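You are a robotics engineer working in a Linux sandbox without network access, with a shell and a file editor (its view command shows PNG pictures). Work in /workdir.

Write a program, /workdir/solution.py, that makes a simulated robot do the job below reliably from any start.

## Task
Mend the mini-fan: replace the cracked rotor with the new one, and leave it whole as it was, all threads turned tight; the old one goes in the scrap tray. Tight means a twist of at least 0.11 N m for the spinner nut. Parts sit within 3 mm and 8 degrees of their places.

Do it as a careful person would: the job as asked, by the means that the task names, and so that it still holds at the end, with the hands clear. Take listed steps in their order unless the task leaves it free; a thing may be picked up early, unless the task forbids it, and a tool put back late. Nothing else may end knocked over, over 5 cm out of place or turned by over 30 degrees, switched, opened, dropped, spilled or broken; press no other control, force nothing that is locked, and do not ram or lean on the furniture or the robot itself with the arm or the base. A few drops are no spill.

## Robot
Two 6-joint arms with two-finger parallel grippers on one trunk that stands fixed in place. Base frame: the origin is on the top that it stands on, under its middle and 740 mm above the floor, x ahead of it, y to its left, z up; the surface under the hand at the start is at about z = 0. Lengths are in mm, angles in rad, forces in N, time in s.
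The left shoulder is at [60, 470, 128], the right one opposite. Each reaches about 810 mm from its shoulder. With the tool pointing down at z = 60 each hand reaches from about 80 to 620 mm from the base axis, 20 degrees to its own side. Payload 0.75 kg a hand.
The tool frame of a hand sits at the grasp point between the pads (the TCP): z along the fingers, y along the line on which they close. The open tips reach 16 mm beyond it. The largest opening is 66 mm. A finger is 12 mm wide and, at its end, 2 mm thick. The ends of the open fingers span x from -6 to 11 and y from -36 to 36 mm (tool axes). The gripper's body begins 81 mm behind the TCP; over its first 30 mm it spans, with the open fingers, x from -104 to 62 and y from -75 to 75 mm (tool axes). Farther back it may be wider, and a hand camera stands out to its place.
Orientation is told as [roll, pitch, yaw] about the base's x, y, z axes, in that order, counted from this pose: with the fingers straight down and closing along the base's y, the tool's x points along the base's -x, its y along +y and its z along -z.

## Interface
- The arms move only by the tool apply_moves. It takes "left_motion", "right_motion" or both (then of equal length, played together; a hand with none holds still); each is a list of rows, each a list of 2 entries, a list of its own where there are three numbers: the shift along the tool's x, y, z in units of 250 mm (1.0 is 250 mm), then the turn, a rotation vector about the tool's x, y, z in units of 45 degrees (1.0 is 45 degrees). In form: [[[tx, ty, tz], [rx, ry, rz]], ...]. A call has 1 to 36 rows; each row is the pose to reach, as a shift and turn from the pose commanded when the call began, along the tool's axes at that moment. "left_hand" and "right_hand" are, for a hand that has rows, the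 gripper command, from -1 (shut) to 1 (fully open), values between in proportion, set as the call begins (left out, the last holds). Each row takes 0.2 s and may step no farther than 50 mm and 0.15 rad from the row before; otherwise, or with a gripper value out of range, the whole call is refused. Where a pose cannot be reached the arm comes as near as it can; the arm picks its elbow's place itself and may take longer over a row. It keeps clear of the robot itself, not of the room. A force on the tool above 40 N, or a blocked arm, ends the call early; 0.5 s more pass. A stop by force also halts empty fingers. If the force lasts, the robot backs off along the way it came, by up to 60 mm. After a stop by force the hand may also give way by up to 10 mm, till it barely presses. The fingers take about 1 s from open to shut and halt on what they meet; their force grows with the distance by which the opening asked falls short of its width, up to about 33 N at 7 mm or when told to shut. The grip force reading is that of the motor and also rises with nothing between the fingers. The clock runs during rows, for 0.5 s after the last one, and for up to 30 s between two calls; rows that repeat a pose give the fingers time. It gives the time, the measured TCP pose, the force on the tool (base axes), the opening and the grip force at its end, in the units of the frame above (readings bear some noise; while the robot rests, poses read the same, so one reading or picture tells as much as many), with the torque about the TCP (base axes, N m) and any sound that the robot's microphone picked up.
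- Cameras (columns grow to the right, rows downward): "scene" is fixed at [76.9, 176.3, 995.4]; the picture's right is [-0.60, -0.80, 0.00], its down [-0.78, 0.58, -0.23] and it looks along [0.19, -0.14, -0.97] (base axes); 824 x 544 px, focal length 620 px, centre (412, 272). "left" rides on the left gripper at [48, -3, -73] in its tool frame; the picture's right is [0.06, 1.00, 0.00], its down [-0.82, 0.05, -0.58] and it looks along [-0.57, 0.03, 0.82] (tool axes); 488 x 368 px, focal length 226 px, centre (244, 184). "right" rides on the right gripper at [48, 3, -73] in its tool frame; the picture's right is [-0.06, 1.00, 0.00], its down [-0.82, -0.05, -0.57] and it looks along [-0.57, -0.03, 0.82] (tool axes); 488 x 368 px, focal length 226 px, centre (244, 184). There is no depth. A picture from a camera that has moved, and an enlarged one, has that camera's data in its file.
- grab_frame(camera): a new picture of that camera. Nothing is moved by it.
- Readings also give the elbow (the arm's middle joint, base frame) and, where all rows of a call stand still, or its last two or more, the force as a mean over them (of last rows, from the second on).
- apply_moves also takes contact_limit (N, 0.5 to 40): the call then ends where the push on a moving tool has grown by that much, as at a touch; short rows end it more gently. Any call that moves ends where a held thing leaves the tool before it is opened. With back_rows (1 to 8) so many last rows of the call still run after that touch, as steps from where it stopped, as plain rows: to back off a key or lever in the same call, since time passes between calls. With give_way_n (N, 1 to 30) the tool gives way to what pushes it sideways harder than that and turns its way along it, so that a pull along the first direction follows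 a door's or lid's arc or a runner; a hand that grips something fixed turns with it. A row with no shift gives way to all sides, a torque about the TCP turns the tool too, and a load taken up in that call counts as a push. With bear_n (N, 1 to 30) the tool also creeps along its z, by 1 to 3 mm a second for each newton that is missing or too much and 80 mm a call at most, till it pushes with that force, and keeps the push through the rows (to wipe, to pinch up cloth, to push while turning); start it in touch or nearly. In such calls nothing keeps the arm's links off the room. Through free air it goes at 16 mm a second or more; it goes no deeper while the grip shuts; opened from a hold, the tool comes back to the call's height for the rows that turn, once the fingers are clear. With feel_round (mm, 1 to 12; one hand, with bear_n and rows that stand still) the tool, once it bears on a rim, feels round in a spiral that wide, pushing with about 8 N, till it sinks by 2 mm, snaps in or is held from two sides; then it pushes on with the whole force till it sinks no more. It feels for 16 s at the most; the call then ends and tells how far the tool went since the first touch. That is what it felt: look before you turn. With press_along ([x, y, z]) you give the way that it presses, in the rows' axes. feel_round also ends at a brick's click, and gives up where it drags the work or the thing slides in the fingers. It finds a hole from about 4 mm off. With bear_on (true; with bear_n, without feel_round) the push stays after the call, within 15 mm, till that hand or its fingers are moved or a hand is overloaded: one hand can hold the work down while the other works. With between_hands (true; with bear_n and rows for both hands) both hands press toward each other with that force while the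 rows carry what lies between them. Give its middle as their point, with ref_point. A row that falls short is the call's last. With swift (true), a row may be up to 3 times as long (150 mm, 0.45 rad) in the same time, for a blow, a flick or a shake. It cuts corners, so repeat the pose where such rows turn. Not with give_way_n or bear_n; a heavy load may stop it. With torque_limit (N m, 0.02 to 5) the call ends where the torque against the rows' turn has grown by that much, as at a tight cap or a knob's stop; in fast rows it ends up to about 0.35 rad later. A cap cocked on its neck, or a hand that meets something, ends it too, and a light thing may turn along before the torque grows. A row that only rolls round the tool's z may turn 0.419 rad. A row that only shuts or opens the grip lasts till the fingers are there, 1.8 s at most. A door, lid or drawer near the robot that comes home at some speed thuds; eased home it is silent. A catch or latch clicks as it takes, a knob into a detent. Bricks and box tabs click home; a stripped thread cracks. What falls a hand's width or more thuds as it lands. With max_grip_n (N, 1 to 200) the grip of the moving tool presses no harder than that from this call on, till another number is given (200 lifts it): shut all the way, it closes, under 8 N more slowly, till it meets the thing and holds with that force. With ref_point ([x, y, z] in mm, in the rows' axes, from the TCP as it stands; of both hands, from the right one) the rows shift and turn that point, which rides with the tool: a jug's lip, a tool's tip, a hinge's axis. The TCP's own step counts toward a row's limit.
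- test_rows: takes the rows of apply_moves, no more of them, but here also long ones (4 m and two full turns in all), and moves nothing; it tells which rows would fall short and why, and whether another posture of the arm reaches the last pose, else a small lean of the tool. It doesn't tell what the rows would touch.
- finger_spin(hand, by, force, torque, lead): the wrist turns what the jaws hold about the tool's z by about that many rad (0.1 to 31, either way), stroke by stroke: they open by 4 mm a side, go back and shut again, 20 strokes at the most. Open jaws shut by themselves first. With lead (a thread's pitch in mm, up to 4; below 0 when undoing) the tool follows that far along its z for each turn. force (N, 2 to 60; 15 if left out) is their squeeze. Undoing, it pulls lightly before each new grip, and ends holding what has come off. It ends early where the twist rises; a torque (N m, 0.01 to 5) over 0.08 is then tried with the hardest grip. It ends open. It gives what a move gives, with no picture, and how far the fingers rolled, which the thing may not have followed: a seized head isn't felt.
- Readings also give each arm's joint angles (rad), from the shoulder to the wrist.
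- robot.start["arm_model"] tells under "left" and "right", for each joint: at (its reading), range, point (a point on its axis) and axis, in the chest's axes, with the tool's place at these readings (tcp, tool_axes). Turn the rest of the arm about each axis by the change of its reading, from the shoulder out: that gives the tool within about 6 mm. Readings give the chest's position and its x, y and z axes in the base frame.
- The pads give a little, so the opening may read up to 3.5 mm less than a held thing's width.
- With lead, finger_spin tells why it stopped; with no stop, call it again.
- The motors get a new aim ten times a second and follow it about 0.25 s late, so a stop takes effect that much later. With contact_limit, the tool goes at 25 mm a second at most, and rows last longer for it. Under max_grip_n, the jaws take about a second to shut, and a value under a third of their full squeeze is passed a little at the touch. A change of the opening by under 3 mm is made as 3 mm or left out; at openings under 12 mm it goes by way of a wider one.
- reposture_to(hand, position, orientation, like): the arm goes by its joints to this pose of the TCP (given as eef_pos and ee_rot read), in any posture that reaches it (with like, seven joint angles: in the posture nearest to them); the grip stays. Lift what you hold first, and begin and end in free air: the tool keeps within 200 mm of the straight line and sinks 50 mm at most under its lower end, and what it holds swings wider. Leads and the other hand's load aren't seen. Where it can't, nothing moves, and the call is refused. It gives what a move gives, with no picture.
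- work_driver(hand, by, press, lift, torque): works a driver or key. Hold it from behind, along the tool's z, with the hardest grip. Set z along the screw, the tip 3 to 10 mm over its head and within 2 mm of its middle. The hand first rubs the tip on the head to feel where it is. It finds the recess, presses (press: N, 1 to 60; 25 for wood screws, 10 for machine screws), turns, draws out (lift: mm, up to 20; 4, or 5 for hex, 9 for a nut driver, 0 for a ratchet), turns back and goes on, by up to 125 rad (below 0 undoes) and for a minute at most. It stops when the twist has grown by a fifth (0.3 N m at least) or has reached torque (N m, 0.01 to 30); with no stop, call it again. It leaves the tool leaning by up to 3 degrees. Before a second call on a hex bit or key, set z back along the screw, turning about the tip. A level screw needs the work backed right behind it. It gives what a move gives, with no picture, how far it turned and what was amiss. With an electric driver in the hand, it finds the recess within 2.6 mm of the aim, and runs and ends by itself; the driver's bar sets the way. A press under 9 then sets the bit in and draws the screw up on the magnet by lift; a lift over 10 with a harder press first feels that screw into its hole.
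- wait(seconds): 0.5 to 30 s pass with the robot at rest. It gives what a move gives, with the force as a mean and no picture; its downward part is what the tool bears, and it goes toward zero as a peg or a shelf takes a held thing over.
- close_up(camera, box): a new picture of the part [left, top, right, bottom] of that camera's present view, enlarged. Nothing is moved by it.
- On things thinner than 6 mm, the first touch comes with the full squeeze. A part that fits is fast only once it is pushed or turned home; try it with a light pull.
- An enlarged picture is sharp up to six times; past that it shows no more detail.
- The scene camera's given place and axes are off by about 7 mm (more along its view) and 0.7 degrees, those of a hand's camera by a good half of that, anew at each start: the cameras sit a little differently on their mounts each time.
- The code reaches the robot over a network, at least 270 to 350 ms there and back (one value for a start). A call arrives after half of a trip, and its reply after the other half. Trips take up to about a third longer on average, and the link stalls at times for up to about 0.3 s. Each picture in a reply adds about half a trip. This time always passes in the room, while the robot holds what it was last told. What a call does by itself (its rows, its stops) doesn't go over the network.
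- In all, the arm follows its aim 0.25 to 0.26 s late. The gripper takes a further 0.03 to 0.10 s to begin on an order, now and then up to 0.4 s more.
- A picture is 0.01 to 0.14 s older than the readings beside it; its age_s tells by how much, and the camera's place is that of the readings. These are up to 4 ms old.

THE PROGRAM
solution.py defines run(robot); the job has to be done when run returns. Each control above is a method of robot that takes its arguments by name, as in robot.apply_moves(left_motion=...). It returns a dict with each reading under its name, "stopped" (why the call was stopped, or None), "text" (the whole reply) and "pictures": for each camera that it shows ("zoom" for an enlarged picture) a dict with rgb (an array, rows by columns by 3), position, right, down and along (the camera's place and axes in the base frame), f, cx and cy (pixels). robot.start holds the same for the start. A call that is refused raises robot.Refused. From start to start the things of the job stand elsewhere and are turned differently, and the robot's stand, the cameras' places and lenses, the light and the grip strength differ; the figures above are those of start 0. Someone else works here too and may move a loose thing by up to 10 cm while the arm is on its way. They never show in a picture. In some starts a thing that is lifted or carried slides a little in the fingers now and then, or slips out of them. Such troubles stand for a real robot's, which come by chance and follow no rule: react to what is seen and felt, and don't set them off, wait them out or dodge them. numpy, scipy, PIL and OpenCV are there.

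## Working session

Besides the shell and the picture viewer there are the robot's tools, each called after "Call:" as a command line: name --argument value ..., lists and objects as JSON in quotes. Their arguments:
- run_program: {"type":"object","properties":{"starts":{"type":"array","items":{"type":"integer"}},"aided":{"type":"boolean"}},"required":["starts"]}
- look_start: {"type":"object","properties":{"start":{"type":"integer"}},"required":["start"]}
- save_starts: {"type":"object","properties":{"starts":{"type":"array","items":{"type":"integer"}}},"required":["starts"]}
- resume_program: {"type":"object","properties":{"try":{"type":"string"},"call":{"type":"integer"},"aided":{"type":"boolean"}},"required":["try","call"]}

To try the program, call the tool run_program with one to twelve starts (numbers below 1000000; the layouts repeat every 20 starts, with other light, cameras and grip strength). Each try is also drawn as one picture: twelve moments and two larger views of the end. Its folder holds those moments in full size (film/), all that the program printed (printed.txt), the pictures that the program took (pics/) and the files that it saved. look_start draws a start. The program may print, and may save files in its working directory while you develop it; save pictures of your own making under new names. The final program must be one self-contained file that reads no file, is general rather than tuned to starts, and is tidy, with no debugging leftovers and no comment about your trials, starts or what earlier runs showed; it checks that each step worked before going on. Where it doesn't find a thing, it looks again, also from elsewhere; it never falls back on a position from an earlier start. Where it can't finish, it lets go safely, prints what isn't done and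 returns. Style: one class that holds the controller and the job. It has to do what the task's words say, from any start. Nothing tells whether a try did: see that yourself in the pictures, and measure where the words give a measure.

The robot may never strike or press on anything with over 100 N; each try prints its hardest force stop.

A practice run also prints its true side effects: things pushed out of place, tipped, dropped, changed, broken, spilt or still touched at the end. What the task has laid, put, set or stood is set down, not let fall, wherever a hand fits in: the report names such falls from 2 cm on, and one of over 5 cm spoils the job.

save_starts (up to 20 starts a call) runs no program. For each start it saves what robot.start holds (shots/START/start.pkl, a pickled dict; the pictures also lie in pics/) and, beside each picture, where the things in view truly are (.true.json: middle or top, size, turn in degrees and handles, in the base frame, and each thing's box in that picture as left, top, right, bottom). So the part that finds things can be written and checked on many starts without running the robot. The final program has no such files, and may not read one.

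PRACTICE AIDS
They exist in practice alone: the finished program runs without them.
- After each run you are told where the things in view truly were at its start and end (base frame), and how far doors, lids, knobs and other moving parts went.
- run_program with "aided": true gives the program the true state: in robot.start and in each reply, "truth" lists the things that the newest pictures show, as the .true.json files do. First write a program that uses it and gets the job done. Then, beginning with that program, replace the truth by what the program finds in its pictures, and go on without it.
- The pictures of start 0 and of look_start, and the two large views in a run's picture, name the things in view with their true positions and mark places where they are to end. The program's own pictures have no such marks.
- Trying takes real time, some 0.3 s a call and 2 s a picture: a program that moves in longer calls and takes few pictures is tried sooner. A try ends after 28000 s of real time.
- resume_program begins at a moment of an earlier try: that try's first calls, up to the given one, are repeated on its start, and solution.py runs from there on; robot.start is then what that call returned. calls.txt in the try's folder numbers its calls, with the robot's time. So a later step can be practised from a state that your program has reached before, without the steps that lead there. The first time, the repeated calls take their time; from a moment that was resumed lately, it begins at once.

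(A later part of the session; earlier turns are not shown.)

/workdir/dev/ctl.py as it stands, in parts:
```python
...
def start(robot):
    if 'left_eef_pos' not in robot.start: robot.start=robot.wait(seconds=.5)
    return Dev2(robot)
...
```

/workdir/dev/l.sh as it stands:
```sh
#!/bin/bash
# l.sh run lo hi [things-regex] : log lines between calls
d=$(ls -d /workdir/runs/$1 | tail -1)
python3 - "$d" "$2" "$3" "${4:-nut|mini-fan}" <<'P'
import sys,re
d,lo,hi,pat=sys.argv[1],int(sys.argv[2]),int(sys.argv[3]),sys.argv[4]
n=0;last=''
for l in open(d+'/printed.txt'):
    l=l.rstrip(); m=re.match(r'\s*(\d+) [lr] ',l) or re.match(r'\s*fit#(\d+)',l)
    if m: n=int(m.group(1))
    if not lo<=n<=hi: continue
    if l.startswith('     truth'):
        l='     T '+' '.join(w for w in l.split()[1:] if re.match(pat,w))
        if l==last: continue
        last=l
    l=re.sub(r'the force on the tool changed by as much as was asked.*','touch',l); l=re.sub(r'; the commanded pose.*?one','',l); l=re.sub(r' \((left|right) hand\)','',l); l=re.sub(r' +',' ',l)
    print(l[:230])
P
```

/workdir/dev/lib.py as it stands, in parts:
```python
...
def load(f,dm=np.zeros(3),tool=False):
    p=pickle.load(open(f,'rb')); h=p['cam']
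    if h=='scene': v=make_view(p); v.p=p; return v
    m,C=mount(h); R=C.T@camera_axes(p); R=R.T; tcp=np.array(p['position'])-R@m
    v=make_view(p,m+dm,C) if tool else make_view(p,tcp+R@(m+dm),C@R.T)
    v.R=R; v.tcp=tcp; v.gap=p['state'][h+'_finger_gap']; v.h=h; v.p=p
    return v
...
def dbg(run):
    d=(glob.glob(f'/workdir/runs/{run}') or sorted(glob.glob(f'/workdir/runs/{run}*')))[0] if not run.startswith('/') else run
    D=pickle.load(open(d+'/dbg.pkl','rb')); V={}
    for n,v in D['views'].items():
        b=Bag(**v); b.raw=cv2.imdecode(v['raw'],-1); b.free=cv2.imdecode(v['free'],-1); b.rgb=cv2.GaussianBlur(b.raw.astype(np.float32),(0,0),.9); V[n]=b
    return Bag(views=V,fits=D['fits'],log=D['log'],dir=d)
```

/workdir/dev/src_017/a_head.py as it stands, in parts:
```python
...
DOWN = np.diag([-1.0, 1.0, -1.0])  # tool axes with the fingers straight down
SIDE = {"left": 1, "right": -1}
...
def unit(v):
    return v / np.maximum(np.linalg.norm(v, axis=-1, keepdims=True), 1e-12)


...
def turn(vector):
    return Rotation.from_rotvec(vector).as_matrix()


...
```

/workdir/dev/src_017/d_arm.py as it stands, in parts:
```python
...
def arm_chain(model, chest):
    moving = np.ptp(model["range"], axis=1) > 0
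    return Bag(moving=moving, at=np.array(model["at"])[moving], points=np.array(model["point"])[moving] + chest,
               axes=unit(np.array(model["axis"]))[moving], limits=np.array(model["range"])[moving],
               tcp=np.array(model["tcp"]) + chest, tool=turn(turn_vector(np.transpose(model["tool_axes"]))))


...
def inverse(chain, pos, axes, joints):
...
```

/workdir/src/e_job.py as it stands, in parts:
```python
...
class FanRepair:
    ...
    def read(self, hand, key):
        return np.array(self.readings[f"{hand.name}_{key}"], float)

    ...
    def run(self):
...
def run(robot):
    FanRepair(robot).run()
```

View /workdir/runs/031_start12/film.png

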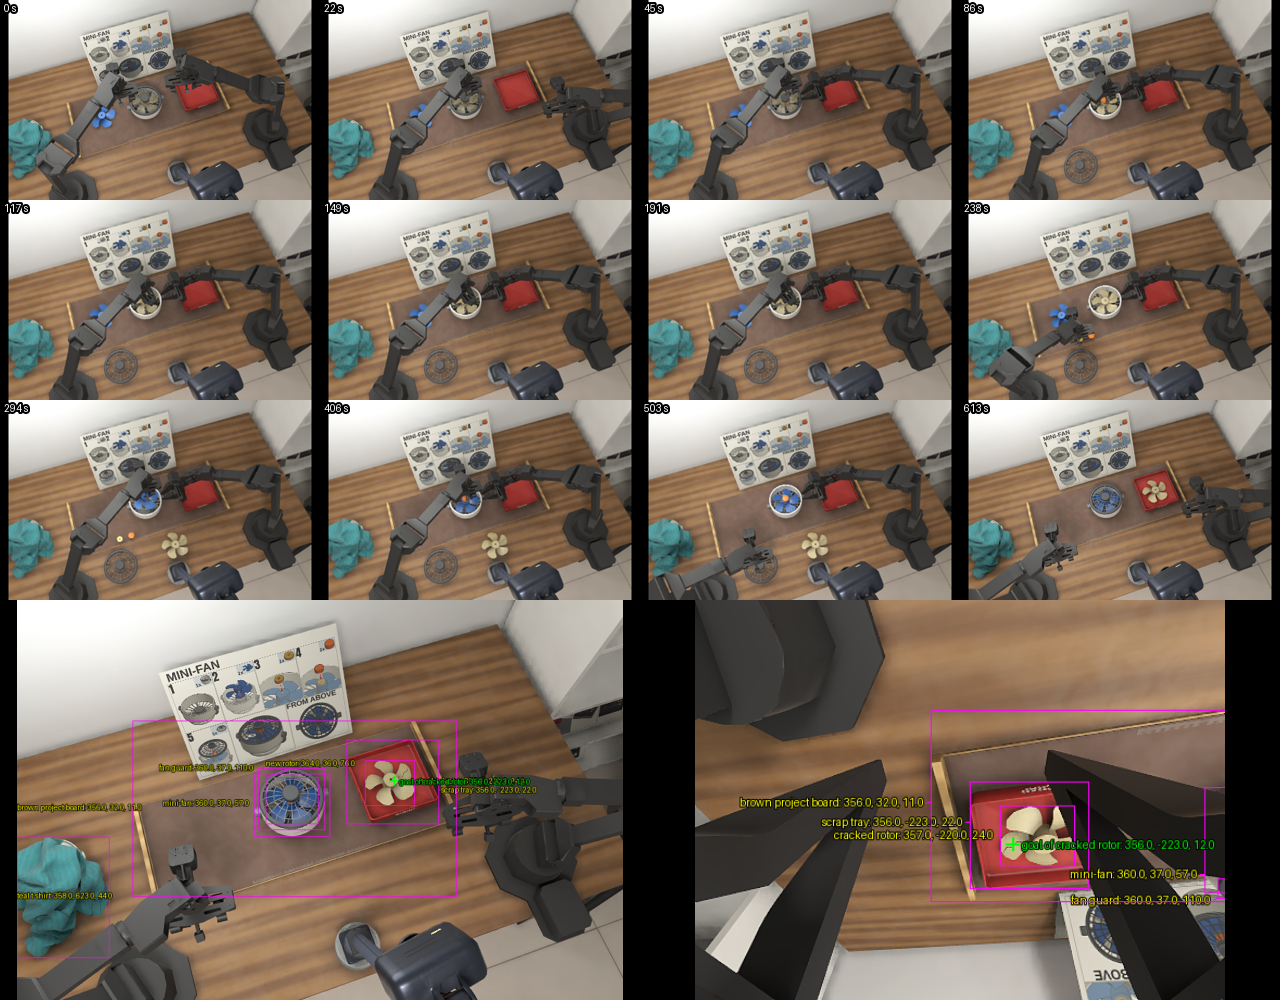

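```bash
cd /workdir && cat > /tmp/j.py <<'E'
exec(open('/workdir/dev/lib.py').read()); exec(open('/workdir/src/d_arm.py').read())
import sys
np.set_printoptions(precision=1,suppress=True,linewidth=200)
def track(run):
    D=pickle.load(open(f'/workdir/runs/{run}/dbg.pkl','rb')); s=int(run.split('start')[1])
    st=pickle.load(open(f'/workdir/shots/{s}/start.pkl','rb'))
    who={int(l.split()[0]):l.split()[2] for l in open(f'/workdir/runs/{run}/printed.txt') if l[:3].strip().isdigit() and len(l.split())>2}
    ch={h:arm_chain(st['arm_model'][h],np.array(st['chest position'])) for h in SIDE}
    def pose(r,h): return np.array(r[h+'_eef_pos'],float),Rotation.from_euler('xyz',r[h+'_ee_rot']).as_matrix()@DOWN
    def J(r,h): return inverse(ch[h],*pose(r,h),np.array(r[h+'_joint angles'])[ch[h].moving])
    cmd={h:pose(st,h) for h in SIDE}; prev={h:J(st,h) for h in SIDE}; pc=dict(prev); out=[]
    for n,c,k,r in D['log']:
        if c!='apply_moves': continue
        h='left' if 'left_motion' in k else 'right'; t,w=k[h+'_motion'][-1]; p,a=cmd[h]
        new=(p+a@np.array(t)*250,a@turn(np.array(w)*np.pi/4)); ok=True
        if r['stopped'] or 'bear_n' in k:
            ok=False
            if r['stopped'] and "row's line" in r['stopped']:
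                u=unit(new[0]-p); m=pose(r,h); new=(new[0]+u*(u@(m[0]-new[0])),m[1])
            else: new=pose(r,h)
        cmd[h]=new; q=J(r,h); qc=inverse(ch[h],*new,q)
        out.append(Bag(n=n,h=h,who=who.get(n,''),q=q,dq=q-prev[h],dc=qc-pc[h],lag=qc-q,ok=ok,rows=len(k[h+'_motion']),p=pose(r,h)[0])); prev[h]=q; pc[h]=qc
    return out
if __name__=='__main__':
    for o in track(sys.argv[1]):
        if int(sys.argv[2])<=o.n<=int(sys.argv[3]): print(o.n,o.h[0],o.who[:22].ljust(22),o.rows,'dc',(o.dc*1e3).round(),'dq',(o.dq*1e3).round(),'lag',(o.lag*1e3).round(),o.ok)
E
python3 /tmp/j.py 031_start7 299 320; python3 /tmp/j.py 031_start4 0 135
```

```text
299 r move<reach<let_fan_go  7 dc [-114. -251.   10. -251.  171.  282.] dq [-111. -253.   19. -266.  172.  293.] lag [  2. -20. -13.  12.   3.   8.] True
300 r move<reach<travel      29 dc [  539.  -681.   405. -1117.   674.  2754.] dq [  549.  -706.   398. -1129.   669.  2768.] lag [-9.  4. -6. 24.  8. -6.] True
301 r move<reach<travel      14 dc [-271.  903. -619.    3. -232. -281.] dq [-277.  888. -599.    9. -240. -279.] lag [ -2.  19. -26.  18.  16.  -7.] True
303 r move<reach<travel      12 dc [478.  51. -33. -11. -41. 482.] dq [475.  62. -35. -13. -38. 480.] lag [  1.   9. -24.  21.  13.  -5.] True
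305 r move<reach<travel      4 dc [ -23.   22.  108.   71. -128.  -58.] dq [ -15.   13.   95.   59. -114.  -43.] lag [ -8.  17. -11.  33.  -0. -20.] True
307 r move<straddle<grasp    6 dc [ 10.  40.   5. -23. -29.  21.] dq [ -3.  44.  11. -12. -43.   2.] lag [  5.  14. -16.  22.  13.  -2.] True
308 r move<straddle<grasp    3 dc [  5. -38. -14.  -3.  19.   8.] dq [ 7. -0. -4. -7. 19. 12.] lag [  3. -24. -26.  25.  13.  -7.] True
309 r move<straddle<grasp    3 dc [ -0.  -3.   0.  11. -14. -14.] dq [ 3. -0. -3.  2. -3. -4.] lag [ -1. -27. -23.  34.   2. -17.] True
310 r move<straddle<grasp    3 dc [-7. -3. 10.  2. -3. -0.] dq [ -3.  -9.   1.   5. -13.  -6.] lag [ -4. -21. -14.  30.  11. -12.] True
311 r set_gap<shut_on<grasp  1 dc [-0.  0. -0.  0.  0. -0.] dq [-1. -1.  0.  1.  1. -1.] lag [ -3. -20. -15.  29.  11. -11.] True
312 r move<reach<travel      5 dc [ -3. -72. -94. -10. 161.  12.] dq [ -4. -66. -81.  -1. 159.   8.] lag [ -3. -27. -28.  20.  14.  -6.] True
313 r move<reach<travel      13 dc [-528.   52.  -13.  -21.  -12. -530.] dq [-526.    4.  -17.  -15.   -7. -531.] lag [ -5.  21. -24.  14.   9.  -5.] True
314 r move<reach<travel      3 dc [ -2.  17.  30.  -9. -47.  15.] dq [ -7.  17.  14.  -4. -40.   9.] lag [ 0. 21. -7.  9.  2.  1.] True
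316 r move<touch_down<scrap_ 5 dc [ 10.  16.  13. -10. -18.   9.] dq [  6.  17.  12. -14. -20.  11.] lag [ 4. 20. -6. 13.  5. -1.] True
317 r move<touch_down<scrap_ 17 dc [  6.   6.  36.  -9. -58.   9.] dq [ -0.  27.  29.   4. -54.  -2.] lag [10. -1.  0. -0.  1. 10.] False
318 r move<release<scrap_old 2 dc [-0.  0. -0. -0.  0.  0.] dq [ 2.  0. -2. -1. 18. -3.] lag [  9.  -1.   2.   1. -18.  13.] True
319 r move<reach<release     4 dc [  0. -58. -53.  -0.  90.   0.] dq [ -1. -27. -59.   6.  92.  -3.] lag [ 10. -32.   8.  -6. -20.  16.] True
320 r move<reach<travel      5 dc [  78. -124.   82.  -15.   35.   82.] dq [  73. -128.   66.  -15.   43.   73.] lag [ 15. -29.  23.  -6. -27.  25.] True
1 l move<reach<calibrate   15 dc [ 284. -960. 1194.    0. -264.  289.] dq [ 295. -959. 1192.   -8. -269.  300.] lag [-11.  -1.   2.   8.   5. -11.] True
3 r move<reach<calibrate   13 dc [ 309. -810.  972.   -3. -189.  314.] dq [ 319. -807.  972.   -4. -198.  326.] lag [-10.  -3.  -1.   2.   9. -12.] True
8 r move<reach<travel      18 dc [ -193.  1404. -1655.     8.   290.  -201.] dq [ -197.  1389. -1645.     6.   289.  -202.] lag [ -5.  13. -10.   3.  11. -11.] True
10 r move<reach<travel      4 dc [ -20.  -92.  134.   20. -104.  -17.] dq [-22. -44. 118.  22. -91. -24.] lag [ -2. -35.   5.   2.  -2.  -3.] True
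11 r move<reach<travel      3 dc [  7. -18.   9. -10.  -4.  15.] dq [  1. -16.   7.  -7.  -1.   7.] lag [  4. -37.   7.  -1.  -5.   5.] True
14 r move<reach<travel      3 dc [  0.  47. -56.  -0.  48.   0.] dq [  2.   2. -48.  -4.  43.  -0.] lag [ 2.  8. -0.  3.  1.  5.] True
15 r move<reach<travel      19 dc [  185. -1363.  1580.     8.  -247.   181.] dq [  190. -1349.  1579.     3.  -259.   186.] lag [-3. -6.  1.  8. 13. -1.] True
16 l move<reach<travel      15 dc [-531.  876. -537.   -0. -299. -535.] dq [-544.  858. -524.   16. -296. -551.] lag [  2.  17. -12.  -8.   3.   5.] True
18 l move<reach<travel      4 dc [ -34.   61.   59.   74. -145.  -67.] dq [ -33.   59.   47.   74. -141.  -68.] lag [ 0. 19.  1. -8. -1.  5.] True
20 l move<straddle<grasp    5 dc [ -0.   9.  42. -16. -68.   0.] dq [ -0.  15.  34. -12. -62.   2.] lag [  1.  14.   9. -11.  -7.   3.] True
21 l set_gap<shut_on<grasp  1 dc [ 0.  0. -0. -0.  0.  0.] dq [-0.  0.  1. -0. -4.  1.] lag [  1.  13.   7. -10.  -3.   2.] True
22 l move<reach<travel      8 dc [   3. -174. -285.  -11.  422.   40.] dq [  -0. -136. -265.  -12.  413.   30.] lag [  4. -25. -13.  -9.   6.  11.] True
23 l move<reach<travel      16 dc [ 777.  128. -142.  -59.   84.  778.] dq [ 780.   93. -146.  -71.   85.  791.] lag [ 1. 10. -9.  3.  5. -2.] True
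24 l move<reach<travel      7 dc [  -7.   88.  269.   18. -360.  -18.] dq [  -1.   88.  257.    7. -354.   -8.] lag [ -5.  10.   3.  15.  -1. -13.] True
26 l move<touch_down<park   4 dc [  0.   9.  18.   6. -27.  -4.] dq [ -1.   8.  16.   7. -27.  -4.] lag [ -4.  11.   5.  14.  -1. -13.] True
27 l move<touch_down<park   17 dc [  6.   9.  36. -14. -62.  14.] dq [ -1.  32.  22.   0. -56.  -2.] lag [  3. -12.  19.  -0.  -8.   3.] False
28 l move<release<park      2 dc [ -0.  -0. -10.  -0.  -0.   0.] dq [ 0. -2. -2.  0.  2. -1.] lag [  3. -10.  11.  -0. -10.   4.] True
29 l move<reach<release     4 dc [  0. -57. -49.  -0.  89.   0.] dq [  1. -28. -49.  -3.  82.   1.] lag [  2. -39.  11.   3.  -3.   3.] True
30 l move<reach<travel      3 dc [  0. -17. -25.  -0.  40.  -0.] dq [  0. -15. -28.  -0.  45.   0.] lag [  2. -41.  14.   3.  -8.   3.] True
31 l move<reach<travel      15 dc [-215. -954.  639.    8.  324. -215.] dq [-222. -976.  639.   15.  305. -224.] lag [  9. -18.  14.  -4.  11.  12.] True
32 l move<reach<steady_fan  28 dc [ -859.   541.  -114.  1133.  -462. -2998.] dq [ -849.   525.   -97.  1145.  -447. -2987.] lag [ -1.  -2.  -3. -16.  -4.   1.] True
33 l move<reach<steady_fan  7 dc [ 176.  246.   35.  261. -235. -290.] dq [ 177.  243.   24.  254. -230. -287.] lag [ -2.   0.   8.  -9. -10.  -1.] True
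34 l move<reach<steady_fan  3 dc [  0. -38.  10.   3.  13.  13.] dq [ 3. -1. -1.  1.  7. 21.] lag [ -4. -37.  19.  -7.  -4. -10.] True
35 l move<reach<steady_fan  3 dc [ -5.  -2.   9.   2. -12. -24.] dq [ -2.  -4.   9.   3.  -7. -26.] lag [ -8. -35.  19.  -8.  -9.  -8.] True
37 l move<reach<steady_fan  4 dc [  43.  122. -111.    5.  -23.   45.] dq [ 37.  87. -95.  10. -23.  36.] lag [ -2.   0.   3. -13.  -9.   1.] True
38 l move<reach<steady_fan  3 dc [  1. -37.  -7. -14.  12.   4.] dq [  1.   0. -12. -26.  10.  16.] lag [ -2. -38.   9.  -2.  -7. -11.] True
39 l move<reach<steady_fan  3 dc [ -6.  -2.  14.  24. -15. -19.] dq [ -2.  -0.  -1.  26. -10. -26.] lag [ -6. -39.  24.  -4. -13.  -4.] True
40 l move<reach<steady_fan  3 dc [ -0.   0.   7. -14.  11.  20.] dq [-0. -2.  7. -7. -2. 20.] lag [ -6. -37.  23. -10.  -0.  -4.] True
42 l move<reach<steady_fan  7 dc [ 57.  99. -45.  66. -52. -47.] dq [ 54.  62. -26.  64. -42. -46.] lag [ -2.   0.   4.  -9. -10.  -4.] True
43 l move<reach<steady_fan  3 dc [  0.  -0.  -9. -15.  12.  18.] dq [  2.   0. -12. -19.   3.  20.] lag [-4.  0.  7. -4. -1. -7.] True
44 l move<reach<steady_fan  3 dc [ -6.   0.  12.  15.   0. -17.] dq [ -4.   2.  -3.  16.   3. -14.] lag [-6. -2. 21. -6. -4. -9.] True
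45 l move<reach<steady_fan  3 dc [  0. -37.   5. -13. -10.  14.] dq [-2. -1.  7. -7. -7.  5.] lag [ -4. -38.  20. -12.  -7.   1.] True
46 l set_gap<steady_fan     1 dc [ 0.  0. -0.  0.  0. -0.] dq [ 0. -1.  1. -1.  3. -0.] lag [ -4. -38.  19. -11. -11.   2.] True
47 r move<reach<travel      19 dc [ -190.  1390. -1600.     2.   257.  -190.] dq [ -187.  1403. -1637.     3.   290.  -185.] lag [ -6. -18.  38.   7. -20.  -6.] True
48 r move<reach<travel      3 dc [ -4. -63.  44.   4. -30.  -0.] dq [ -5. -23.  48.   3. -30.  -9.] lag [ -5. -58.  35.   8. -20.   3.] True
49 r move<reach<travel      3 dc [ -0. -18. -13.   0.  12.  10.] dq [ -1. -19.  -8.   3.   6.   9.] lag [ -4. -57.  29.   5. -14.   3.] True
51 r move<reach<travel      3 dc [  0.  -8.  62.   0. -54. -12.] dq [  0.  -8.  59.  -1. -49.  -8.] lag [ -5. -57.  33.   6. -19.  -1.] True
53 r move<straddle<grasp    5 dc [  0. -17.  86.   0. -72.  12.] dq [ -1. -27.  94.   1. -77.   5.] lag [ -4. -48.  25.   5. -14.   6.] True
54 r move<straddle<grasp    3 dc [  6.  41. -12.  -9.  12.   0.] dq [ 0. -1.  3. -3. -2.  4.] lag [ 1. -6. 10. -1.  1.  3.] True
55 r move<straddle<grasp    3 dc [  2.   8.  -6.  -0.   6. -11.] dq [  3.   8. -10.  -2.  10.  -9.] lag [ 0. -5. 14.  0. -3.  1.] True
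56 r set_gap<shut_on<grasp  1 dc [ 0. -0.  0. -0. -0. -0.] dq [  2.   8. -10.  -5.   8.   2.] lag [ -2. -13.  25.   5. -11.  -1.] True
57 r move<remove_guard      5 dc [ -0.  10. -37.   0.  31.  -0.] dq [  0.   8. -16.   1.  13.   3.] lag [ -3. -10.   3.   4.   7.  -4.] True
58 r move<remove_guard      7 dc [ -0.  13. -46.   0.  39.   0.] dq [  1.  32. -67.   0.  55.   0.] lag [ -3. -30.  23.   4.  -9.  -4.] True
59 r move<remove_guard      9 dc [ -0.  39. -90.   0.  71.   0.] dq [  1.  34. -91.  -0.  72.  -3.] lag [ -4. -25.  25.   4. -10.  -0.] True
60 l set_gap<ease_hold<remo 1 dc [ 0.  0. -0. -0.  0.  0.] dq [ 2. -8.  5.  0. -4.  8.] lag [ -6. -29.  14. -12.  -6.  -6.] True
61 l set_gap<ease_hold<remo 1 dc [ 0.  0. -0.  0.  0. -0.] dq [-1.  0. -1. -2.  2.  1.] lag [ -6. -30.  15.  -9.  -8.  -7.] True
62 r move<reach<travel      4 dc [  -0.   90. -232.   -0.  157.   12.] dq [  -0.   95. -268.   -1.  176.    8.] lag [ -4. -29.  61.   4. -29.   4.] True
63 r move<reach<travel      18 dc [  346. -1260.  1768.   -17.  -579.   340.] dq [  344. -1271.  1828.   -21.  -622.   345.] lag [ -2. -19.   1.   8.  15.  -1.] True
64 r move<reach<travel      7 dc [  -6.  169.  223.   21. -350.  -22.] dq [  -0.  142.  219.   10. -337.   -4.] lag [ -8.   8.   5.  19.   1. -18.] True
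66 r move<touch_down<park   4 dc [-11.  19.  18.  13. -40. -19.] dq [-12.  21.  17.  15. -37. -25.] lag [ -6.   6.   6.  17.  -1. -12.] True
67 r move<touch_down<park   16 dc [  7.  33.  37.  -9. -81.   9.] dq [ -6.  46.  35.   8. -82. -10.] lag [ 7. -7.  7. -0. -1.  7.] False
68 r move<release<park      2 dc [ 0.  0. -0. -0. -0.  0.] dq [ 3.  0. -1. -5.  2. 15.] lag [ 3. -7.  8.  5. -3. -9.] True
69 r move<reach<release     4 dc [  0. -87. -65. -10. 127.  16.] dq [ -1. -68. -54.  -2. 122.   7.] lag [  5. -25.  -3.  -3.   2.   0.] True
70 r move<reach<travel      5 dc [   0.  -96. -138.   -2.  235.    6.] dq [  -5.  -95. -140.   -3.  237.    1.] lag [  9. -26.  -1.  -3.  -0.   6.] True
71 r move<reach<travel      16 dc [ -329.  1079. -1440.    12.   389.  -343.] dq [ -322.  1081. -1486.     5.   416.  -325.] lag [  3. -28.  45.   5. -27. -12.] True
74 r roll<wind_to<face_nut  2 dc [  0.   0.  -0.  -0.   0. -66.] dq [ -1.  -0.   5.   1.  -5. -71.] lag [  4. -28.  40.   4. -23.  -8.] True
77 r move<straddle<face_nut 5 dc [  10.  -68.  131.  -12. -109.   77.] dq [   7.  -33.  135.   -6. -107.   67.] lag [  7. -63.  36.  -2. -25.   2.] True
78 r move<straddle<face_nut 4 dc [ -6. -15. -13.   0.  12.   3.] dq [ -2. -18.  -8.  -4.   9.   9.] lag [  2. -60.  31.   2. -21.  -3.] True
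79 r move<straddle<face_nut 3 dc [  0.  40.   9.   8. -13. -14.] dq [ -1.  -0.   6.   7. -12. -10.] lag [  3. -20.  34.   3. -21.  -7.] True
80 r settle<face_nut<remove 1 dc [  2. -21.  -3.  -3.   3.   4.] dq [-0.  1. -2. -1.  7.  1.] lag [  5. -42.  33.   1. -26.  -4.] True
81 r roll<wind_to<wind_back 6 dc [   0.   -1.    1.   -1.   -2. 1975.] dq [   0.   -2.    7.    0.  -10. 1961.] lag [  5. -40.  27.   0. -17.  10.] True
82 r roll<wind_to<stroke    14 dc [    0.     1.    -1.     0.     2. -2458.] dq [    0.    -0.    -0.     0.     3. -2435.] lag [  5. -39.  26.   1. -19. -12.] True
83 r roll<wind_to<wind_back 7 dc [  -0.   -1.    1.   -0.   -2. 2450.] dq [  -1.   -1.    6.   -2.   -3. 2435.] lag [  5. -39.  22.   2. -17.   2.] True
84 r roll<wind_to<stroke    14 dc [    0.     1.    -1.     0.     2. -2458.] dq [   -1.     0.    -4.     2.     3. -2441.] lag [  6. -38.  24.   0. -18. -15.] True
85 r roll<wind_to<wind_back 7 dc [  -0.   -1.    1.   -0.   -2. 2455.] dq [   0.    1.   -6.   -1.    2. 2433.] lag [  6. -40.  32.   1. -23.   7.] True
86 r roll<wind_to<stroke    7 dc [    0.     1.    -1.     0.     2. -2451.] dq [    1.    -5.     7.     3.     0. -2423.] lag [  5. -34.  24.  -2. -21. -20.] True
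87 r roll<wind_to<wind_back 7 dc [  -0.   -1.    1.   -0.   -2. 2445.] dq [   1.    3.   -5.   -4.   -4. 2415.] lag [  4. -38.  30.   2. -19.  11.] True
88 r roll<wind_to<stroke    7 dc [    0.     1.    -1.     0.     2. -2441.] dq [   -1.     1.    -3.     4.     5. -2418.] lag [  5. -38.  32.  -1. -22. -12.] True
89 r roll<wind_to<wind_back 7 dc [  -0.   -1.    1.   -0.   -2. 2448.] dq [  -1.   -1.    4.   -0.   -2. 2426.] lag [  6. -38.  29.  -1. -22.  10.] True
90 r roll<wind_to<stroke    7 dc [    0.     1.    -1.     0.     2. -2451.] dq [    0.    -2.     4.     0.    -6. -2419.] lag [  6. -35.  24.  -1. -14. -22.] True
91 r roll<wind_to<wind_back 7 dc [  -0.   -1.    1.   -0.   -2. 2441.] dq [   1.    2.   -3.   -2.    4. 2411.] lag [  5. -38.  28.   1. -20.   9.] True
92 r roll<wind_to<stroke    7 dc [    0.     1.    -1.     0.     2. -2442.] dq [   -0.    -1.     1.     3.    -2. -2417.] lag [  6. -36.  26.  -2. -16. -15.] True
93 r roll<wind_to<wind_back 7 dc [  -0.   -1.    1.   -0.   -2. 2448.] dq [  -0.    1.    2.   -1.    0. 2421.] lag [  6. -38.  26.  -1. -18.  12.] True
94 r roll<wind_to<stroke    7 dc [    0.     1.    -1.     0.     2. -2446.] dq [    0.    -2.     2.     0.     3. -2424.] lag [  5. -35.  23.  -1. -19. -10.] True
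95 r roll<wind_to<wind_back 7 dc [  -0.   -1.    1.   -0.   -2. 2451.] dq [  -0.    1.   -3.   -2.   -1. 2429.] lag [  5. -36.  28.   1. -21.  11.] True
96 r roll<wind_to<stroke    7 dc [    0.     1.    -1.     0.     2. -2451.] dq [    0.    -1.     2.     4.     4. -2423.] lag [  5. -34.  25.  -3. -22. -16.] True
97 r roll<wind_to<face_nut  2 dc [ -0.  -0.   0.   0.  -0. 409.] dq [  0.  -0.  -0.  -2.  -2. 384.] lag [  5. -34.  25.  -1. -20.   9.] True
100 r move<straddle<face_nut 4 dc [ -0.  20. -17.  -6.  20.  96.] dq [ -0.   5. -20.  -6.  23. 104.] lag [  5. -19.  29.  -1. -23.   2.] True
101 r move<straddle<face_nut 3 dc [  4.   5.  11.  10. -16. -20.] dq [ -1.   2.   9.  12. -13. -15.] lag [ 10. -16.  31.  -3. -26.  -4.] True
102 r settle<face_nut<remove 1 dc [ -5. -22.  -2.  -1.   3.   5.] dq [ 1.  0.  2. -2. -4.  2.] lag [  4. -37.  27.  -2. -19.  -1.] True
103 r roll<wind_to<wind_back 6 dc [   0.   -1.    1.   -1.   -2. 1969.] dq [  -0.   -3.    2.   -4.   -4. 1959.] lag [  5. -35.  26.   1. -17.   9.] True
104 r roll<wind_to<stroke    7 dc [    0.     1.    -1.     0.     2. -2463.] dq [   -0.    -3.     5.     2.    -4. -2441.] lag [  5. -32.  20.  -0. -11. -13.] True
105 r roll<wind_to<wind_back 7 dc [  -0.   -1.    1.   -0.   -2. 2451.] dq [  -1.    1.   -7.    0.    6. 2435.] lag [  5. -33.  29.  -1. -19.   3.] True
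106 r roll<wind_to<stroke    7 dc [    0.     1.    -1.     0.     2. -2458.] dq [    0.    -1.     1.     2.     0. -2439.] lag [  5. -32.  27.  -2. -17. -16.] True
107 r roll<wind_to<wind_back 7 dc [  -0.   -1.    1.   -0.   -2. 2454.] dq [  -1.   -0.   -0.   -1.    1. 2432.] lag [  6. -33.  28.  -2. -19.   6.] True
108 r roll<wind_to<stroke    7 dc [    0.     1.    -1.     0.     2. -2452.] dq [    1.     0.    -1.    -1.    -1. -2433.] lag [  4. -32.  28.  -0. -17. -13.] True
109 r roll<wind_to<wind_back 7 dc [  -0.   -1.    1.   -0.   -2. 2455.] dq [  -1.    0.   -6.    0.    7. 2432.] lag [  5. -34.  36.  -1. -26.   9.] True
110 r roll<wind_to<stroke    7 dc [    0.     1.    -1.     0.     2. -2451.] dq [    1.    -3.     7.     0.    -8. -2422.] lag [  5. -30.  28.  -1. -16. -20.] True
111 r roll<wind_to<wind_back 7 dc [  -0.   -1.    1.   -0.   -2. 2444.] dq [   0.    1.   -4.   -4.    5. 2422.] lag [  5. -31.  33.   3. -23.   2.] True
112 r roll<wind_to<stroke    7 dc [    0.     1.    -1.     0.     2. -2451.] dq [   -0.    -0.    -1.     4.    -0. -2426.] lag [  5. -30.  32.  -1. -20. -22.] True
113 r roll<wind_to<wind_back 7 dc [  -0.   -1.    1.   -0.   -2. 2448.] dq [  -0.    0.    3.   -3.   -1. 2416.] lag [  5. -31.  31.   3. -21.  10.] True
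114 r roll<wind_to<stroke    7 dc [    0.     1.    -1.     0.     2. -2441.] dq [    1.    -1.     7.     3.    -3. -2411.] lag [  4. -29.  22.   0. -16. -20.] True
115 r roll<wind_to<wind_back 7 dc [  -0.   -1.    1.   -0.   -2. 2443.] dq [  -2.    2.   -8.    1.    5. 2413.] lag [  6. -32.  31.  -1. -23.  10.] True
116 r roll<wind_to<stroke    7 dc [    0.     1.    -1.     0.     2. -2444.] dq [    3.    -2.     4.     2.    -0. -2414.] lag [  4. -29.  26.  -3. -21. -19.] True
117 r roll<wind_to<wind_back 7 dc [  -0.   -1.    1.   -0.   -2. 2445.] dq [  -1.   -1.   -2.   -3.   -3. 2416.] lag [  5. -29.  30.   0. -20.  10.] True
118 r roll<wind_to<stroke    7 dc [    0.     1.    -1.     0.     2. -2444.] dq [    1.     0.     0.     1.     2. -2423.] lag [  4. -28.  28.  -1. -20. -11.] True
119 r roll<wind_to<wind_back 7 dc [  -0.   -1.    1.   -0.   -2. 2452.] dq [  -1.   -0.    3.   -1.   -3. 2437.] lag [  4. -29.  26.   0. -18.   4.] True
120 r roll<wind_to<stroke    7 dc [    0.     1.    -1.     0.     2. -2458.] dq [    0.    -0.    -3.     0.     2. -2436.] lag [  4. -28.  28.   0. -19. -18.] True
121 r roll<wind_to<wind_back 7 dc [  -0.   -1.    1.   -0.   -2. 2450.] dq [  -2.    1.   -1.   -1.   -2. 2429.] lag [  6. -30.  30.   1. -19.   3.] True
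122 r roll<wind_to<stroke    7 dc [    0.     1.    -1.     0.     2. -2453.] dq [    4.    -0.    -4.     1.     4. -2429.] lag [  3. -30.  33.  -0. -21. -20.] True
123 r set_gap<shut_on<remove 1 dc [ 0.  0. -0.  0.  0.  0.] dq [ 0. -0. -0.  0.  1. -9.] lag [  3. -30.  34.  -1. -21. -11.] True
124 r move<remove_nut        5 dc [  0.  -1. -30.   0.  24.  -0.] dq [ -1.  -2. -18.  -1.  18.  -1.] lag [  4. -29.  22.   0. -15. -11.] True
127 r move<reach<remove_nut  6 dc [  6.  15. -63.  -0.  57.   3.] dq [ -2.   4. -69.   1.  60.  -8.] lag [ 11. -18.  28.  -1. -18.   1.] True
128 r roll<wind_to<remove_nu 2 dc [ -0.  -0.   0.   0.  -0. 433.] dq [  2.   3.  -5.  -1.   6. 430.] lag [  9. -21.  33.   0. -25.   4.] True
129 r move<reach<travel      11 dc [  94. -621.  971.  -15. -384.  165.] dq [  94. -599.  988.  -14. -398.  168.] lag [  9. -42.  15.  -1. -10.   2.] True
130 r move<reach<travel      6 dc [  -8.  137.  139.   17. -233.  -27.] dq [  -6.  100.  135.   15. -227.  -24.] lag [  7.  -5.  19.   0. -16.  -1.] True
132 r move<touch_down<park   5 dc [ -5.  34. -18.  14.  14. -12.] dq [-2. 30. -1. 12.  3. -6.] lag [ 4. -1.  3.  2. -5. -8.] True
133 r move<touch_down<park   17 dc [  1.  38.  24.  -1. -59.  11.] dq [ -1.  41.  21.   2. -61.  -3.] lag [ 6. -4.  7.  0. -3.  6.] False
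134 r move<release<park      2 dc [-0.  0. -3. -0. -0.  0.] dq [-0. -1.  1.  1.  7. -0.] lag [  6.  -4.   2.  -1. -10.   7.] True
135 r move<reach<release     4 dc [  0. -69. -52.  -5. 102.   8.] dq [ -0. -48. -44.   1.  98.  -2.] lag [  7. -25.  -5.  -6.  -6.  17.] True
```

```bash
cd /workdir && dev/l.sh 031_start12 147 163 'new|mini'; echo; dev/l.sh 031_start4 216 240 'nut|mini'; echo;  dev/l.sh 031_start7 239 270 'nut|mini'
```

```text
147 l set_gap<shut_on<grasp p=[377.1 259.7 39.1] q6=0.59 F=[ 0.3 -0.1 2.3] Mz=-0.02 gap=36.4
148 l move<reach<travel p=[376.2 262.6 148.5] e=[-0.9 2.9 -2.1] q6=0.58 F=[-0.6 -1.2 -1.4] Mz=-0.03 gap=36.4
149 l move<reach<travel p=[358.1 41.6 148.1] e=[-0.9 0.4 -1.2] q6=0.96 F=[-3.9 6.8 -2.2] Mz=-0.04 gap=36.4
 T new[359,40,129]y-104t1 mini-fan[357,40,57]y-91t0
 fit#150 HUB s=0.84/144 pos=[356.9 41.7 140.9] d=[ 0.1 -0.1 -0.1] ax=[-0.1 -0.5] tool=[1.5 0.2 7.1] lean=[0. 0.4]
 fit#151 RIM s=0.64/109 pos=[358. 40.7 93.6] d=[ 0.4 -0.5 0. ] ax=[ 0.1 -0.1] tool=[ 0.4 -1.4 54.5] lean=[-0.3 0.8]
152 l move<line_up<enter_shaft p=[359.6 39.2 143.4] e=[ 0.2 -1.4 1. ] q6=0.96 F=[-1.1 1.5 0.9] Mz=0.0 gap=36.4
153 l move<line_up<enter_shaft p=[360.1 39.6 141. ] e=[ 0.7 -1. -0.4] q6=0.95 F=[ 3.4 -5.7 1.1] Mz=0.02 gap=36.4
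154 l move<line_up<enter_shaft p=[361. 42.4 137.5] e=[ 1.6 1.8 -2.9] q6=0.95 F=[ 4.6 -6.6 2. ] Mz=0.03 gap=36.4
155 l move<line_up<enter_shaft p=[358.7 41.6 141.1] e=[-0.7 1. 0.7] q6=0.96 F=[-0.2 -0.1 -2.1] Mz=-0.01 gap=36.4
156 l move<press_to<enter_shaft p=[359.6 39.5 135.2] e=[ 0.2 -1.1 4.8] q6=0.97 F=[ 2.9 -5.1 4.5] Mz=-0.01 gap=36.4
157 l enter_shaft<slide_on<fit_new_rotor p=[359.9 39.7 94.9] q6=0.97 F=[-1.5 2.8 4.9] Mz=0.0 gap=36.4 {'bear_n': 8, 'feel_round': 4} stopped in row 2: it sank and bears again, or is held from two sides; the commanded pose is now t
158 l move<release<slide_on p=[359.8 39.6 95. ] e=[-0.1 -0.1 0.1] q6=0.97 F=[-0.7 0. 0.4] Mz=0.03 gap=50.4
159 l move<reach<release p=[358.3 39.1 126.2] e=[-1. -1. 3.7] q6=0.97 F=[ 0.1 -0.6 -2.3] Mz=0.01 gap=50.4
160 l move<reach<travel p=[357.6 40.1 140.9] e=[-0.5 -0.5 6.7] q6=0.95 F=[-3.6 5.4 -2.9] Mz=0.0 gap=50.4
 T new[361,38,76]y-104t0 mini-fan[358,39,57]y-91t0
 fit#161 RIM s=0.99/174 pos=[358.6 39.5 93.4] d=[ 0.5 -1.1 -0.1] ax=[0. 0.1] tool=[-0.7 0.4 47.3] lean=[ 0.1 -0.7]
 fit#162 HUB s=0.96/204 pos=[358.8 39.3 88. ] d=[ 0.2 -0.2 0. ] ax=[0.1 0.1] tool=[-0.8 0.2 52.7] lean=[ 0. -0.6]
==== fit_collar from call 162 t=314.5
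163 l move<reach<travel p=[240. 208.2 136.7] e=[ 0.8 -0.4 2.7] q6=0.96 F=[ 2.9 -2.9 -0.4] Mz=-0.01 gap=66.0

 fit#216 NUT s=1.00/93 pos=[ 235.7 -121. 21.2] d=[ 0.7 -0.6 -1.2] ax=[-0.3 0.1] tool=[-0.8 -0.1 26.8] lean=[-0.7 0.2]
217 r move<straddle<grasp p=[ 236.5 -121.1 28. ] e=[ 0.8 -0.1 0.3] q6=1.08 F=[0.3 1. 1.9] Mz=-0.01 gap=45.6
218 r set_gap<shut_on<grasp p=[ 236.3 -121.5 26.5] q6=1.08 F=[-1.1 -1.4 4. ] Mz=-0.01 gap=28.8
219 r move<reach<travel p=[ 235.7 -123.6 136.7] e=[-0.6 -2.1 -1.4] q6=1.09 F=[ 0.3 0.4 -3. ] Mz=-0.01 gap=28.8
220 r move<reach<travel p=[351.4 -0.2 134.5] e=[-0.3 2.5 -2.4] q6=1.00 F=[-4.3 -6.9 -3.2] Mz=0.0 gap=28.8
 T nut[353,-3,124]y-126t1 mini-fan[353,-5,57]y-94t0
 fit#221 NUT s=0.96/78 pos=[351.4 -0.5 129. ] d=[ 0.7 -0.3 -0.2] ax=[0.5 0.5] tool=[ 0.2 -0.1 5.7] lean=[-0.2 0.4]
 fit#222 RIM s=0.98/144 pos=[351.4 -2.6 93.1] d=[0.3 0. 0.1] ax=[ 0. -0.] tool=[ 0. -2.2 41.6] lean=[ 0.3 -0.2]
223 r move<line_up<enter_shaft p=[353. -3. 124.] e=[ 1.6 -0.6 -6.2] q6=1.00 F=[5.1 8.4 1.2] Mz=0.02 gap=28.8
224 r move<line_up<enter_shaft p=[350.9 -2.5 128.9] e=[-0.5 -0.1 -0.3] q6=1.01 F=[5.4 8.6 1.2] Mz=0.0 gap=28.8
225 r move<press_to<enter_shaft p=[351.6 -2.2 122.7] e=[0.2 0.2 4.2] q6=1.00 F=[ 2.7 4.6 -0.2] Mz=0.0 gap=28.8
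226 r enter_shaft<fit_nut p=[351. -3.4 119.2] q6=0.99 F=[ 7.5 15. 12.4] Mz=-0.01 gap=29.4 {'bear_n': 8, 'feel_round': 4} {'the right tool went since the first touch': [-0.9, -0.8, -1.6]}
227 r roll<wind_to<fit_nut p=[350. -4.3 118.4] q6=2.96 F=[ 6.6 13.4 11.1] Mz=0.06 gap=28.8 {'torque_limit': 0.25}
228 r move<fit_nut p=[349.9 -4.5 118.5] e=[-0.1 -0.2 0.1] q6=2.96 F=[1.4 6.5 6.1] Mz=0.02 gap=28.8
229 r roll<wind_to<face_nut p=[352.8 -9.3 117.1] q6=0.96 F=[-2.2 -2. -1.2] Mz=-0.03 gap=42.2
 T nut[352,-5,110]y137t0 mini-fan[352,-5,57]y-95t0
 fit#230 RIM s=0.99/142 pos=[350.6 -2.5 93.5] d=[-0.8 0.1 0.4] ax=[-0.1 -0.2] tool=[ 2.6 5.2 24. ] lean=[-1.6 2.8]
 fit#231 NUT s=0.99/85 pos=[350.7 -2.8 115.6] d=[ 0.1 -0.2 -0.2] ax=[ 0.1 -0.1] tool=[1.9 6.1 1.9] lean=[-1.7 2.7]
232 r move<straddle<face_nut p=[350.8 -6.8 116. ] e=[ 0.1 -4. -1.6] q6=0.99 F=[-3.1 -6.8 -2.4] Mz=0.0 gap=41.9
233 r move<straddle<face_nut p=[349.4 -2.1 117.3] e=[-1.3 0.7 -0.3] q6=1.00 F=[-4.3 -5.9 -1.2] Mz=0.01 gap=41.9
234 r settle<face_nut<fit_nut p=[349.1 -2.4 117.5] q6=1.00 F=[-2.1 -3.2 -1.6] Mz=-0.01 gap=41.9
235 r roll<wind_to<wind_back p=[349.3 -2.1 117. ] q6=0.51 F=[2.9 5.2 1.4] Mz=0.01 gap=38.8
236 r roll<wind_to<stroke p=[350. -2.8 115.4] q6=2.95 F=[-3. -4.8 -0.2] Mz=0.01 gap=27.6 {'torque_limit': 0.12}
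237 r roll<wind_to<wind_back p=[350. -2.2 118.2] q6=0.53 F=[1.7 3.3 1.4] Mz=0.02 gap=38.4
238 r roll<wind_to<stroke p=[350.6 -3.6 117.3] q6=2.96 F=[1. 1.4 0.1] Mz=0.09 gap=27.9 {'torque_limit': 0.12}
239 r roll<wind_to<wind_back p=[350.4 -2.5 118.3] q6=0.53 F=[2.3 3.1 2. ] Mz=-0.01 gap=38.8
240 r roll<wind_to<stroke p=[350.1 -2.8 117.4] q6=2.95 F=[-1.3 -1.5 -0.5] Mz=0.01 gap=27.9 {'torque_limit': 0.12}

239 l settle<face_nut<fit_nut p=[356.2 141.4 111.1] q6=0.87 F=[ 1.4 -0.5 0.9] Mz=0.03 gap=41.9
==== tighten_nut from call 239 t=440.7
240 l roll<wind_to<wind_back p=[355.9 141.1 111.3] q6=2.96 F=[-0.3 -1. -0.8] Mz=0.0 gap=38.7
241 l roll<wind_to<stroke p=[356.1 141.1 111.3] q6=0.38 F=[ 2. -0.2 -0.5] Mz=0.03 gap=27.9 {'torque_limit': 0.13}
242 l roll<wind_to<wind_back p=[356.2 141. 110.9] q6=2.95 F=[-1.2 1. -1.7] Mz=0.0 gap=38.9
243 l roll<wind_to<stroke p=[355.9 141. 111. ] q6=2.01 F=[-0.4 1.5 -0.7] Mz=-0.2 gap=27.6 {'torque_limit': 0.13} stopped in row 10: the torque grew by the amount asked
244 l roll<wind_to<wind_back p=[355.9 141.1 111.1] q6=2.98 F=[-0.3 -0.7 -0.4] Mz=-0.02 gap=38.6
245 l set_gap<shut_on<tighten_nut p=[356.1 141.3 111.1] q6=2.98 F=[-1.9 2.4 -0.1] Mz=-0.04 gap=28.9
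246 l roll<tighten_nut p=[356.1 141.2 111.1] q6=2.97 F=[-0.9 0.1 0. ] Mz=0.17 gap=28.9
247 l roll<tighten_nut p=[356.2 141.2 111.1] q6=2.93 F=[-1. 0.1 0.3] Mz=0.22 gap=28.9
248 l roll<tighten_nut p=[356.2 141.2 111.1] q6=2.89 F=[ 1.2 -2.1 0.4] Mz=0.21 gap=28.9
249 l roll<tighten_nut p=[356.2 141.3 111.1] q6=2.85 F=[ 0.9 -1.1 -0.3] Mz=0.24 gap=28.9
250 l roll<tighten_nut p=[356.2 141.3 111. ] q6=2.82 F=[ 0.9 -1.3 0.7] Mz=0.34 gap=28.9
251 l twist<tighten_nut p=[356.1 141.3 111. ] q6=2.82 F=[ 0.7 -0.8 1. ] Mz=0.23 gap=28.9
252 l roll<tighten_nut p=[356.2 141.4 111. ] q6=2.78 F=[-0.2 0. 0.6] Mz=0.35 gap=28.9
253 l twist<tighten_nut p=[356.2 141.4 111. ] q6=2.77 F=[-2.1 0.9 -0.7] Mz=0.27 gap=28.9
254 l roll<tighten_nut p=[356.2 141.4 111. ] q6=2.74 F=[ 1.4 -1.1 0.3] Mz=0.28 gap=28.9
255 l twist<tighten_nut p=[356.2 141.4 111. ] q6=2.73 F=[ 0.7 -1.6 0.5] Mz=0.24 gap=28.7
256 l roll<tighten_nut p=[356.2 141.5 110.9] q6=2.69 F=[0.4 1.4 0.6] Mz=0.23 gap=28.7
257 l roll<tighten_nut p=[356.2 141.5 110.9] q6=2.65 F=[ 1.2 -0.5 0.7] Mz=0.24 gap=28.5
258 l roll<tighten_nut p=[356.2 141.4 110.9] q6=2.60 F=[ 0.4 -2.2 0.7] Mz=0.03 gap=28.1
259 l roll<tighten_nut p=[356.2 141.4 110.9] q6=2.57 F=[ 0.6 -0.4 -0.1] Mz=0.14 gap=27.8
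260 l roll<tighten_nut p=[356.2 141.5 110.9] q6=2.53 F=[-1.2 1.2 -0.6] Mz=0.22 gap=27.7
261 l roll<tighten_nut p=[356.3 141.5 110.9] q6=2.50 F=[ 0. -0.7 2.3] Mz=0.33 gap=27.6
262 l twist<tighten_nut p=[356.3 141.6 110.9] q6=2.50 F=[ 1.4 -0.4 0.8] Mz=0.26 gap=27.6
263 l roll<tighten_nut p=[356.3 141.7 110.9] q6=2.47 F=[ 0.4 -1.9 1. ] Mz=0.55 gap=27.6
264 l twist<tighten_nut p=[356.3 141.7 110.9] q6=2.47 F=[ 1.5 -1.1 1.5] Mz=0.52 gap=27.6
265 l settle<tighten_nut p=[356.3 141.7 110.8] q6=2.46 F=[ 2.7 -3. 0.4] Mz=0.54 gap=27.6
266 l move<release<tighten_nut p=[356.2 141.6 111. ] e=[-0.1 -0.1 0.2] q6=2.44 F=[ 0.7 -0.7 -0.5] Mz=0.01 gap=41.6
267 l move<reach<release p=[354.9 143.1 139.6] e=[-1.4 1.5 -0.9] q6=2.41 F=[ 0.1 0.3 -2. ] Mz=-0.04 gap=41.6
268 l roll<wind_to<tighten_nut p=[355.5 142.4 142.8] q6=0.87 F=[ 0.2 0. -2.2] Mz=0.01 gap=41.6
 T nut[354,140,104]y132t0 mini-fan[354,140,57]y-90t0
 fit#269 RIM s=0.99/154 pos=[356.3 141.4 91.9] d=[-0.1 -0. -0.3] ax=[ 0.1 -0.1] tool=[-1. -1.4 50.7] lean=[ 0.1 -0.3]
 fit#270 NUT s=0.99/91 pos=[356.3 141.3 108.6] d=[-0.1 0. 0.1] ax=[0.2 0. ] tool=[-0.8 -1.4 34.2] lean=[-0.1 -0.3]
==== fit_guard from call 270 t=484.9
```

```bash
cd /workdir && cat > dev/tight.py <<'E'
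import sys,glob,re
for d in sorted(glob.glob('/workdir/runs/'+sys.argv[1]+'*')):
    on=False; out=[]
    for l in open(d+'/printed.txt'):
        if l.startswith('===='): on='tighten_nut' in l
        m=re.match(r'\s*\d+ [lr] (\S+) .*q6=(\S+) .*Mz=(\S+) gap=(\S+)',l)
        if on and m:
            w=m.group(1)
            if w.startswith('roll<tighten'): out.append(f'{m.group(3)}')
            elif w.startswith('twist'): out.append(f'({m.group(3)})')
            elif 'stroke' in w: out.append(f'S{m.group(2)}'+('!' if 'stopped' in l else ''))
            elif 'wind_back' in w: out.append(f'B{m.group(2)}')
            elif 'shut_on' in w or 'settle' in w: out.append(f'g{m.group(4)}@{m.group(2)}')
    if out: print(d.split('/')[-1],' '.join(out))
E
python3 dev/tight.py 0; for d in runs/03*; do echo $d $(grep -m1 'stroke' $d/printed.txt | grep -o 'Mz=[^ ]*'); done
```

```text
025_start0 B2.97 S1.26! B2.97 g28.9@2.98 0.21 0.22 0.23 0.23 0.32 (0.29) (0.21) g28.9@2.80
026_start0 B2.96 S1.25! B2.98 g28.9@3.00 0.17 0.23 0.19 0.18 0.18 0.29 (0.22) 0.16 0.09 0.14 0.24 0.25 0.37 (0.27) 0.42 (0.35) g27.6@2.50
030_start1 B2.97 S0.48! B2.97 g27.9@2.98 0.17 0.22 0.2 0.18 0.21 0.52 (0.53) g27.7@2.77
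030_start18 B2.96 S0.36! B2.98 g27.7@2.99 0.17 0.22 0.23 0.18 0.49 (0.44) g27.7@2.82
031_start12 B2.97 S0.50! B2.98 g27.8@2.98 0.16 0.2 0.23 0.19 0.21 0.22 0.41 (0.4) g27.6@2.74
031_start16 B0.46 S2.96 B0.46 S0.92! B0.44 g28.5@0.43 0.18 0.22 0.22 0.21 0.52 (0.37) g28.8@0.61
031_start4 B0.51 S2.28! B0.50 g28.2@0.50 0.2 0.18 0.26 0.2 0.21 0.23 0.33 (0.27) 0.35 (0.3) g27.6@0.79
031_start7 B2.96 S0.38 B2.95 S2.01! B2.98 g28.9@2.98 0.17 0.22 0.21 0.24 0.34 (0.23) 0.35 (0.27) 0.28 (0.24) 0.23 0.24 0.03 0.14 0.22 0.33 (0.26) 0.55 (0.52) g27.6@2.46
runs/030_start1 Mz=-0.06
runs/030_start16 Mz=0.01
runs/030_start18 Mz=0.01
runs/030_start4 Mz=-0.01
runs/031_start12 Mz=-0.06
runs/031_start16 Mz=0.0
runs/031_start4 Mz=-0.04
runs/031_start7 Mz=-0.05
```

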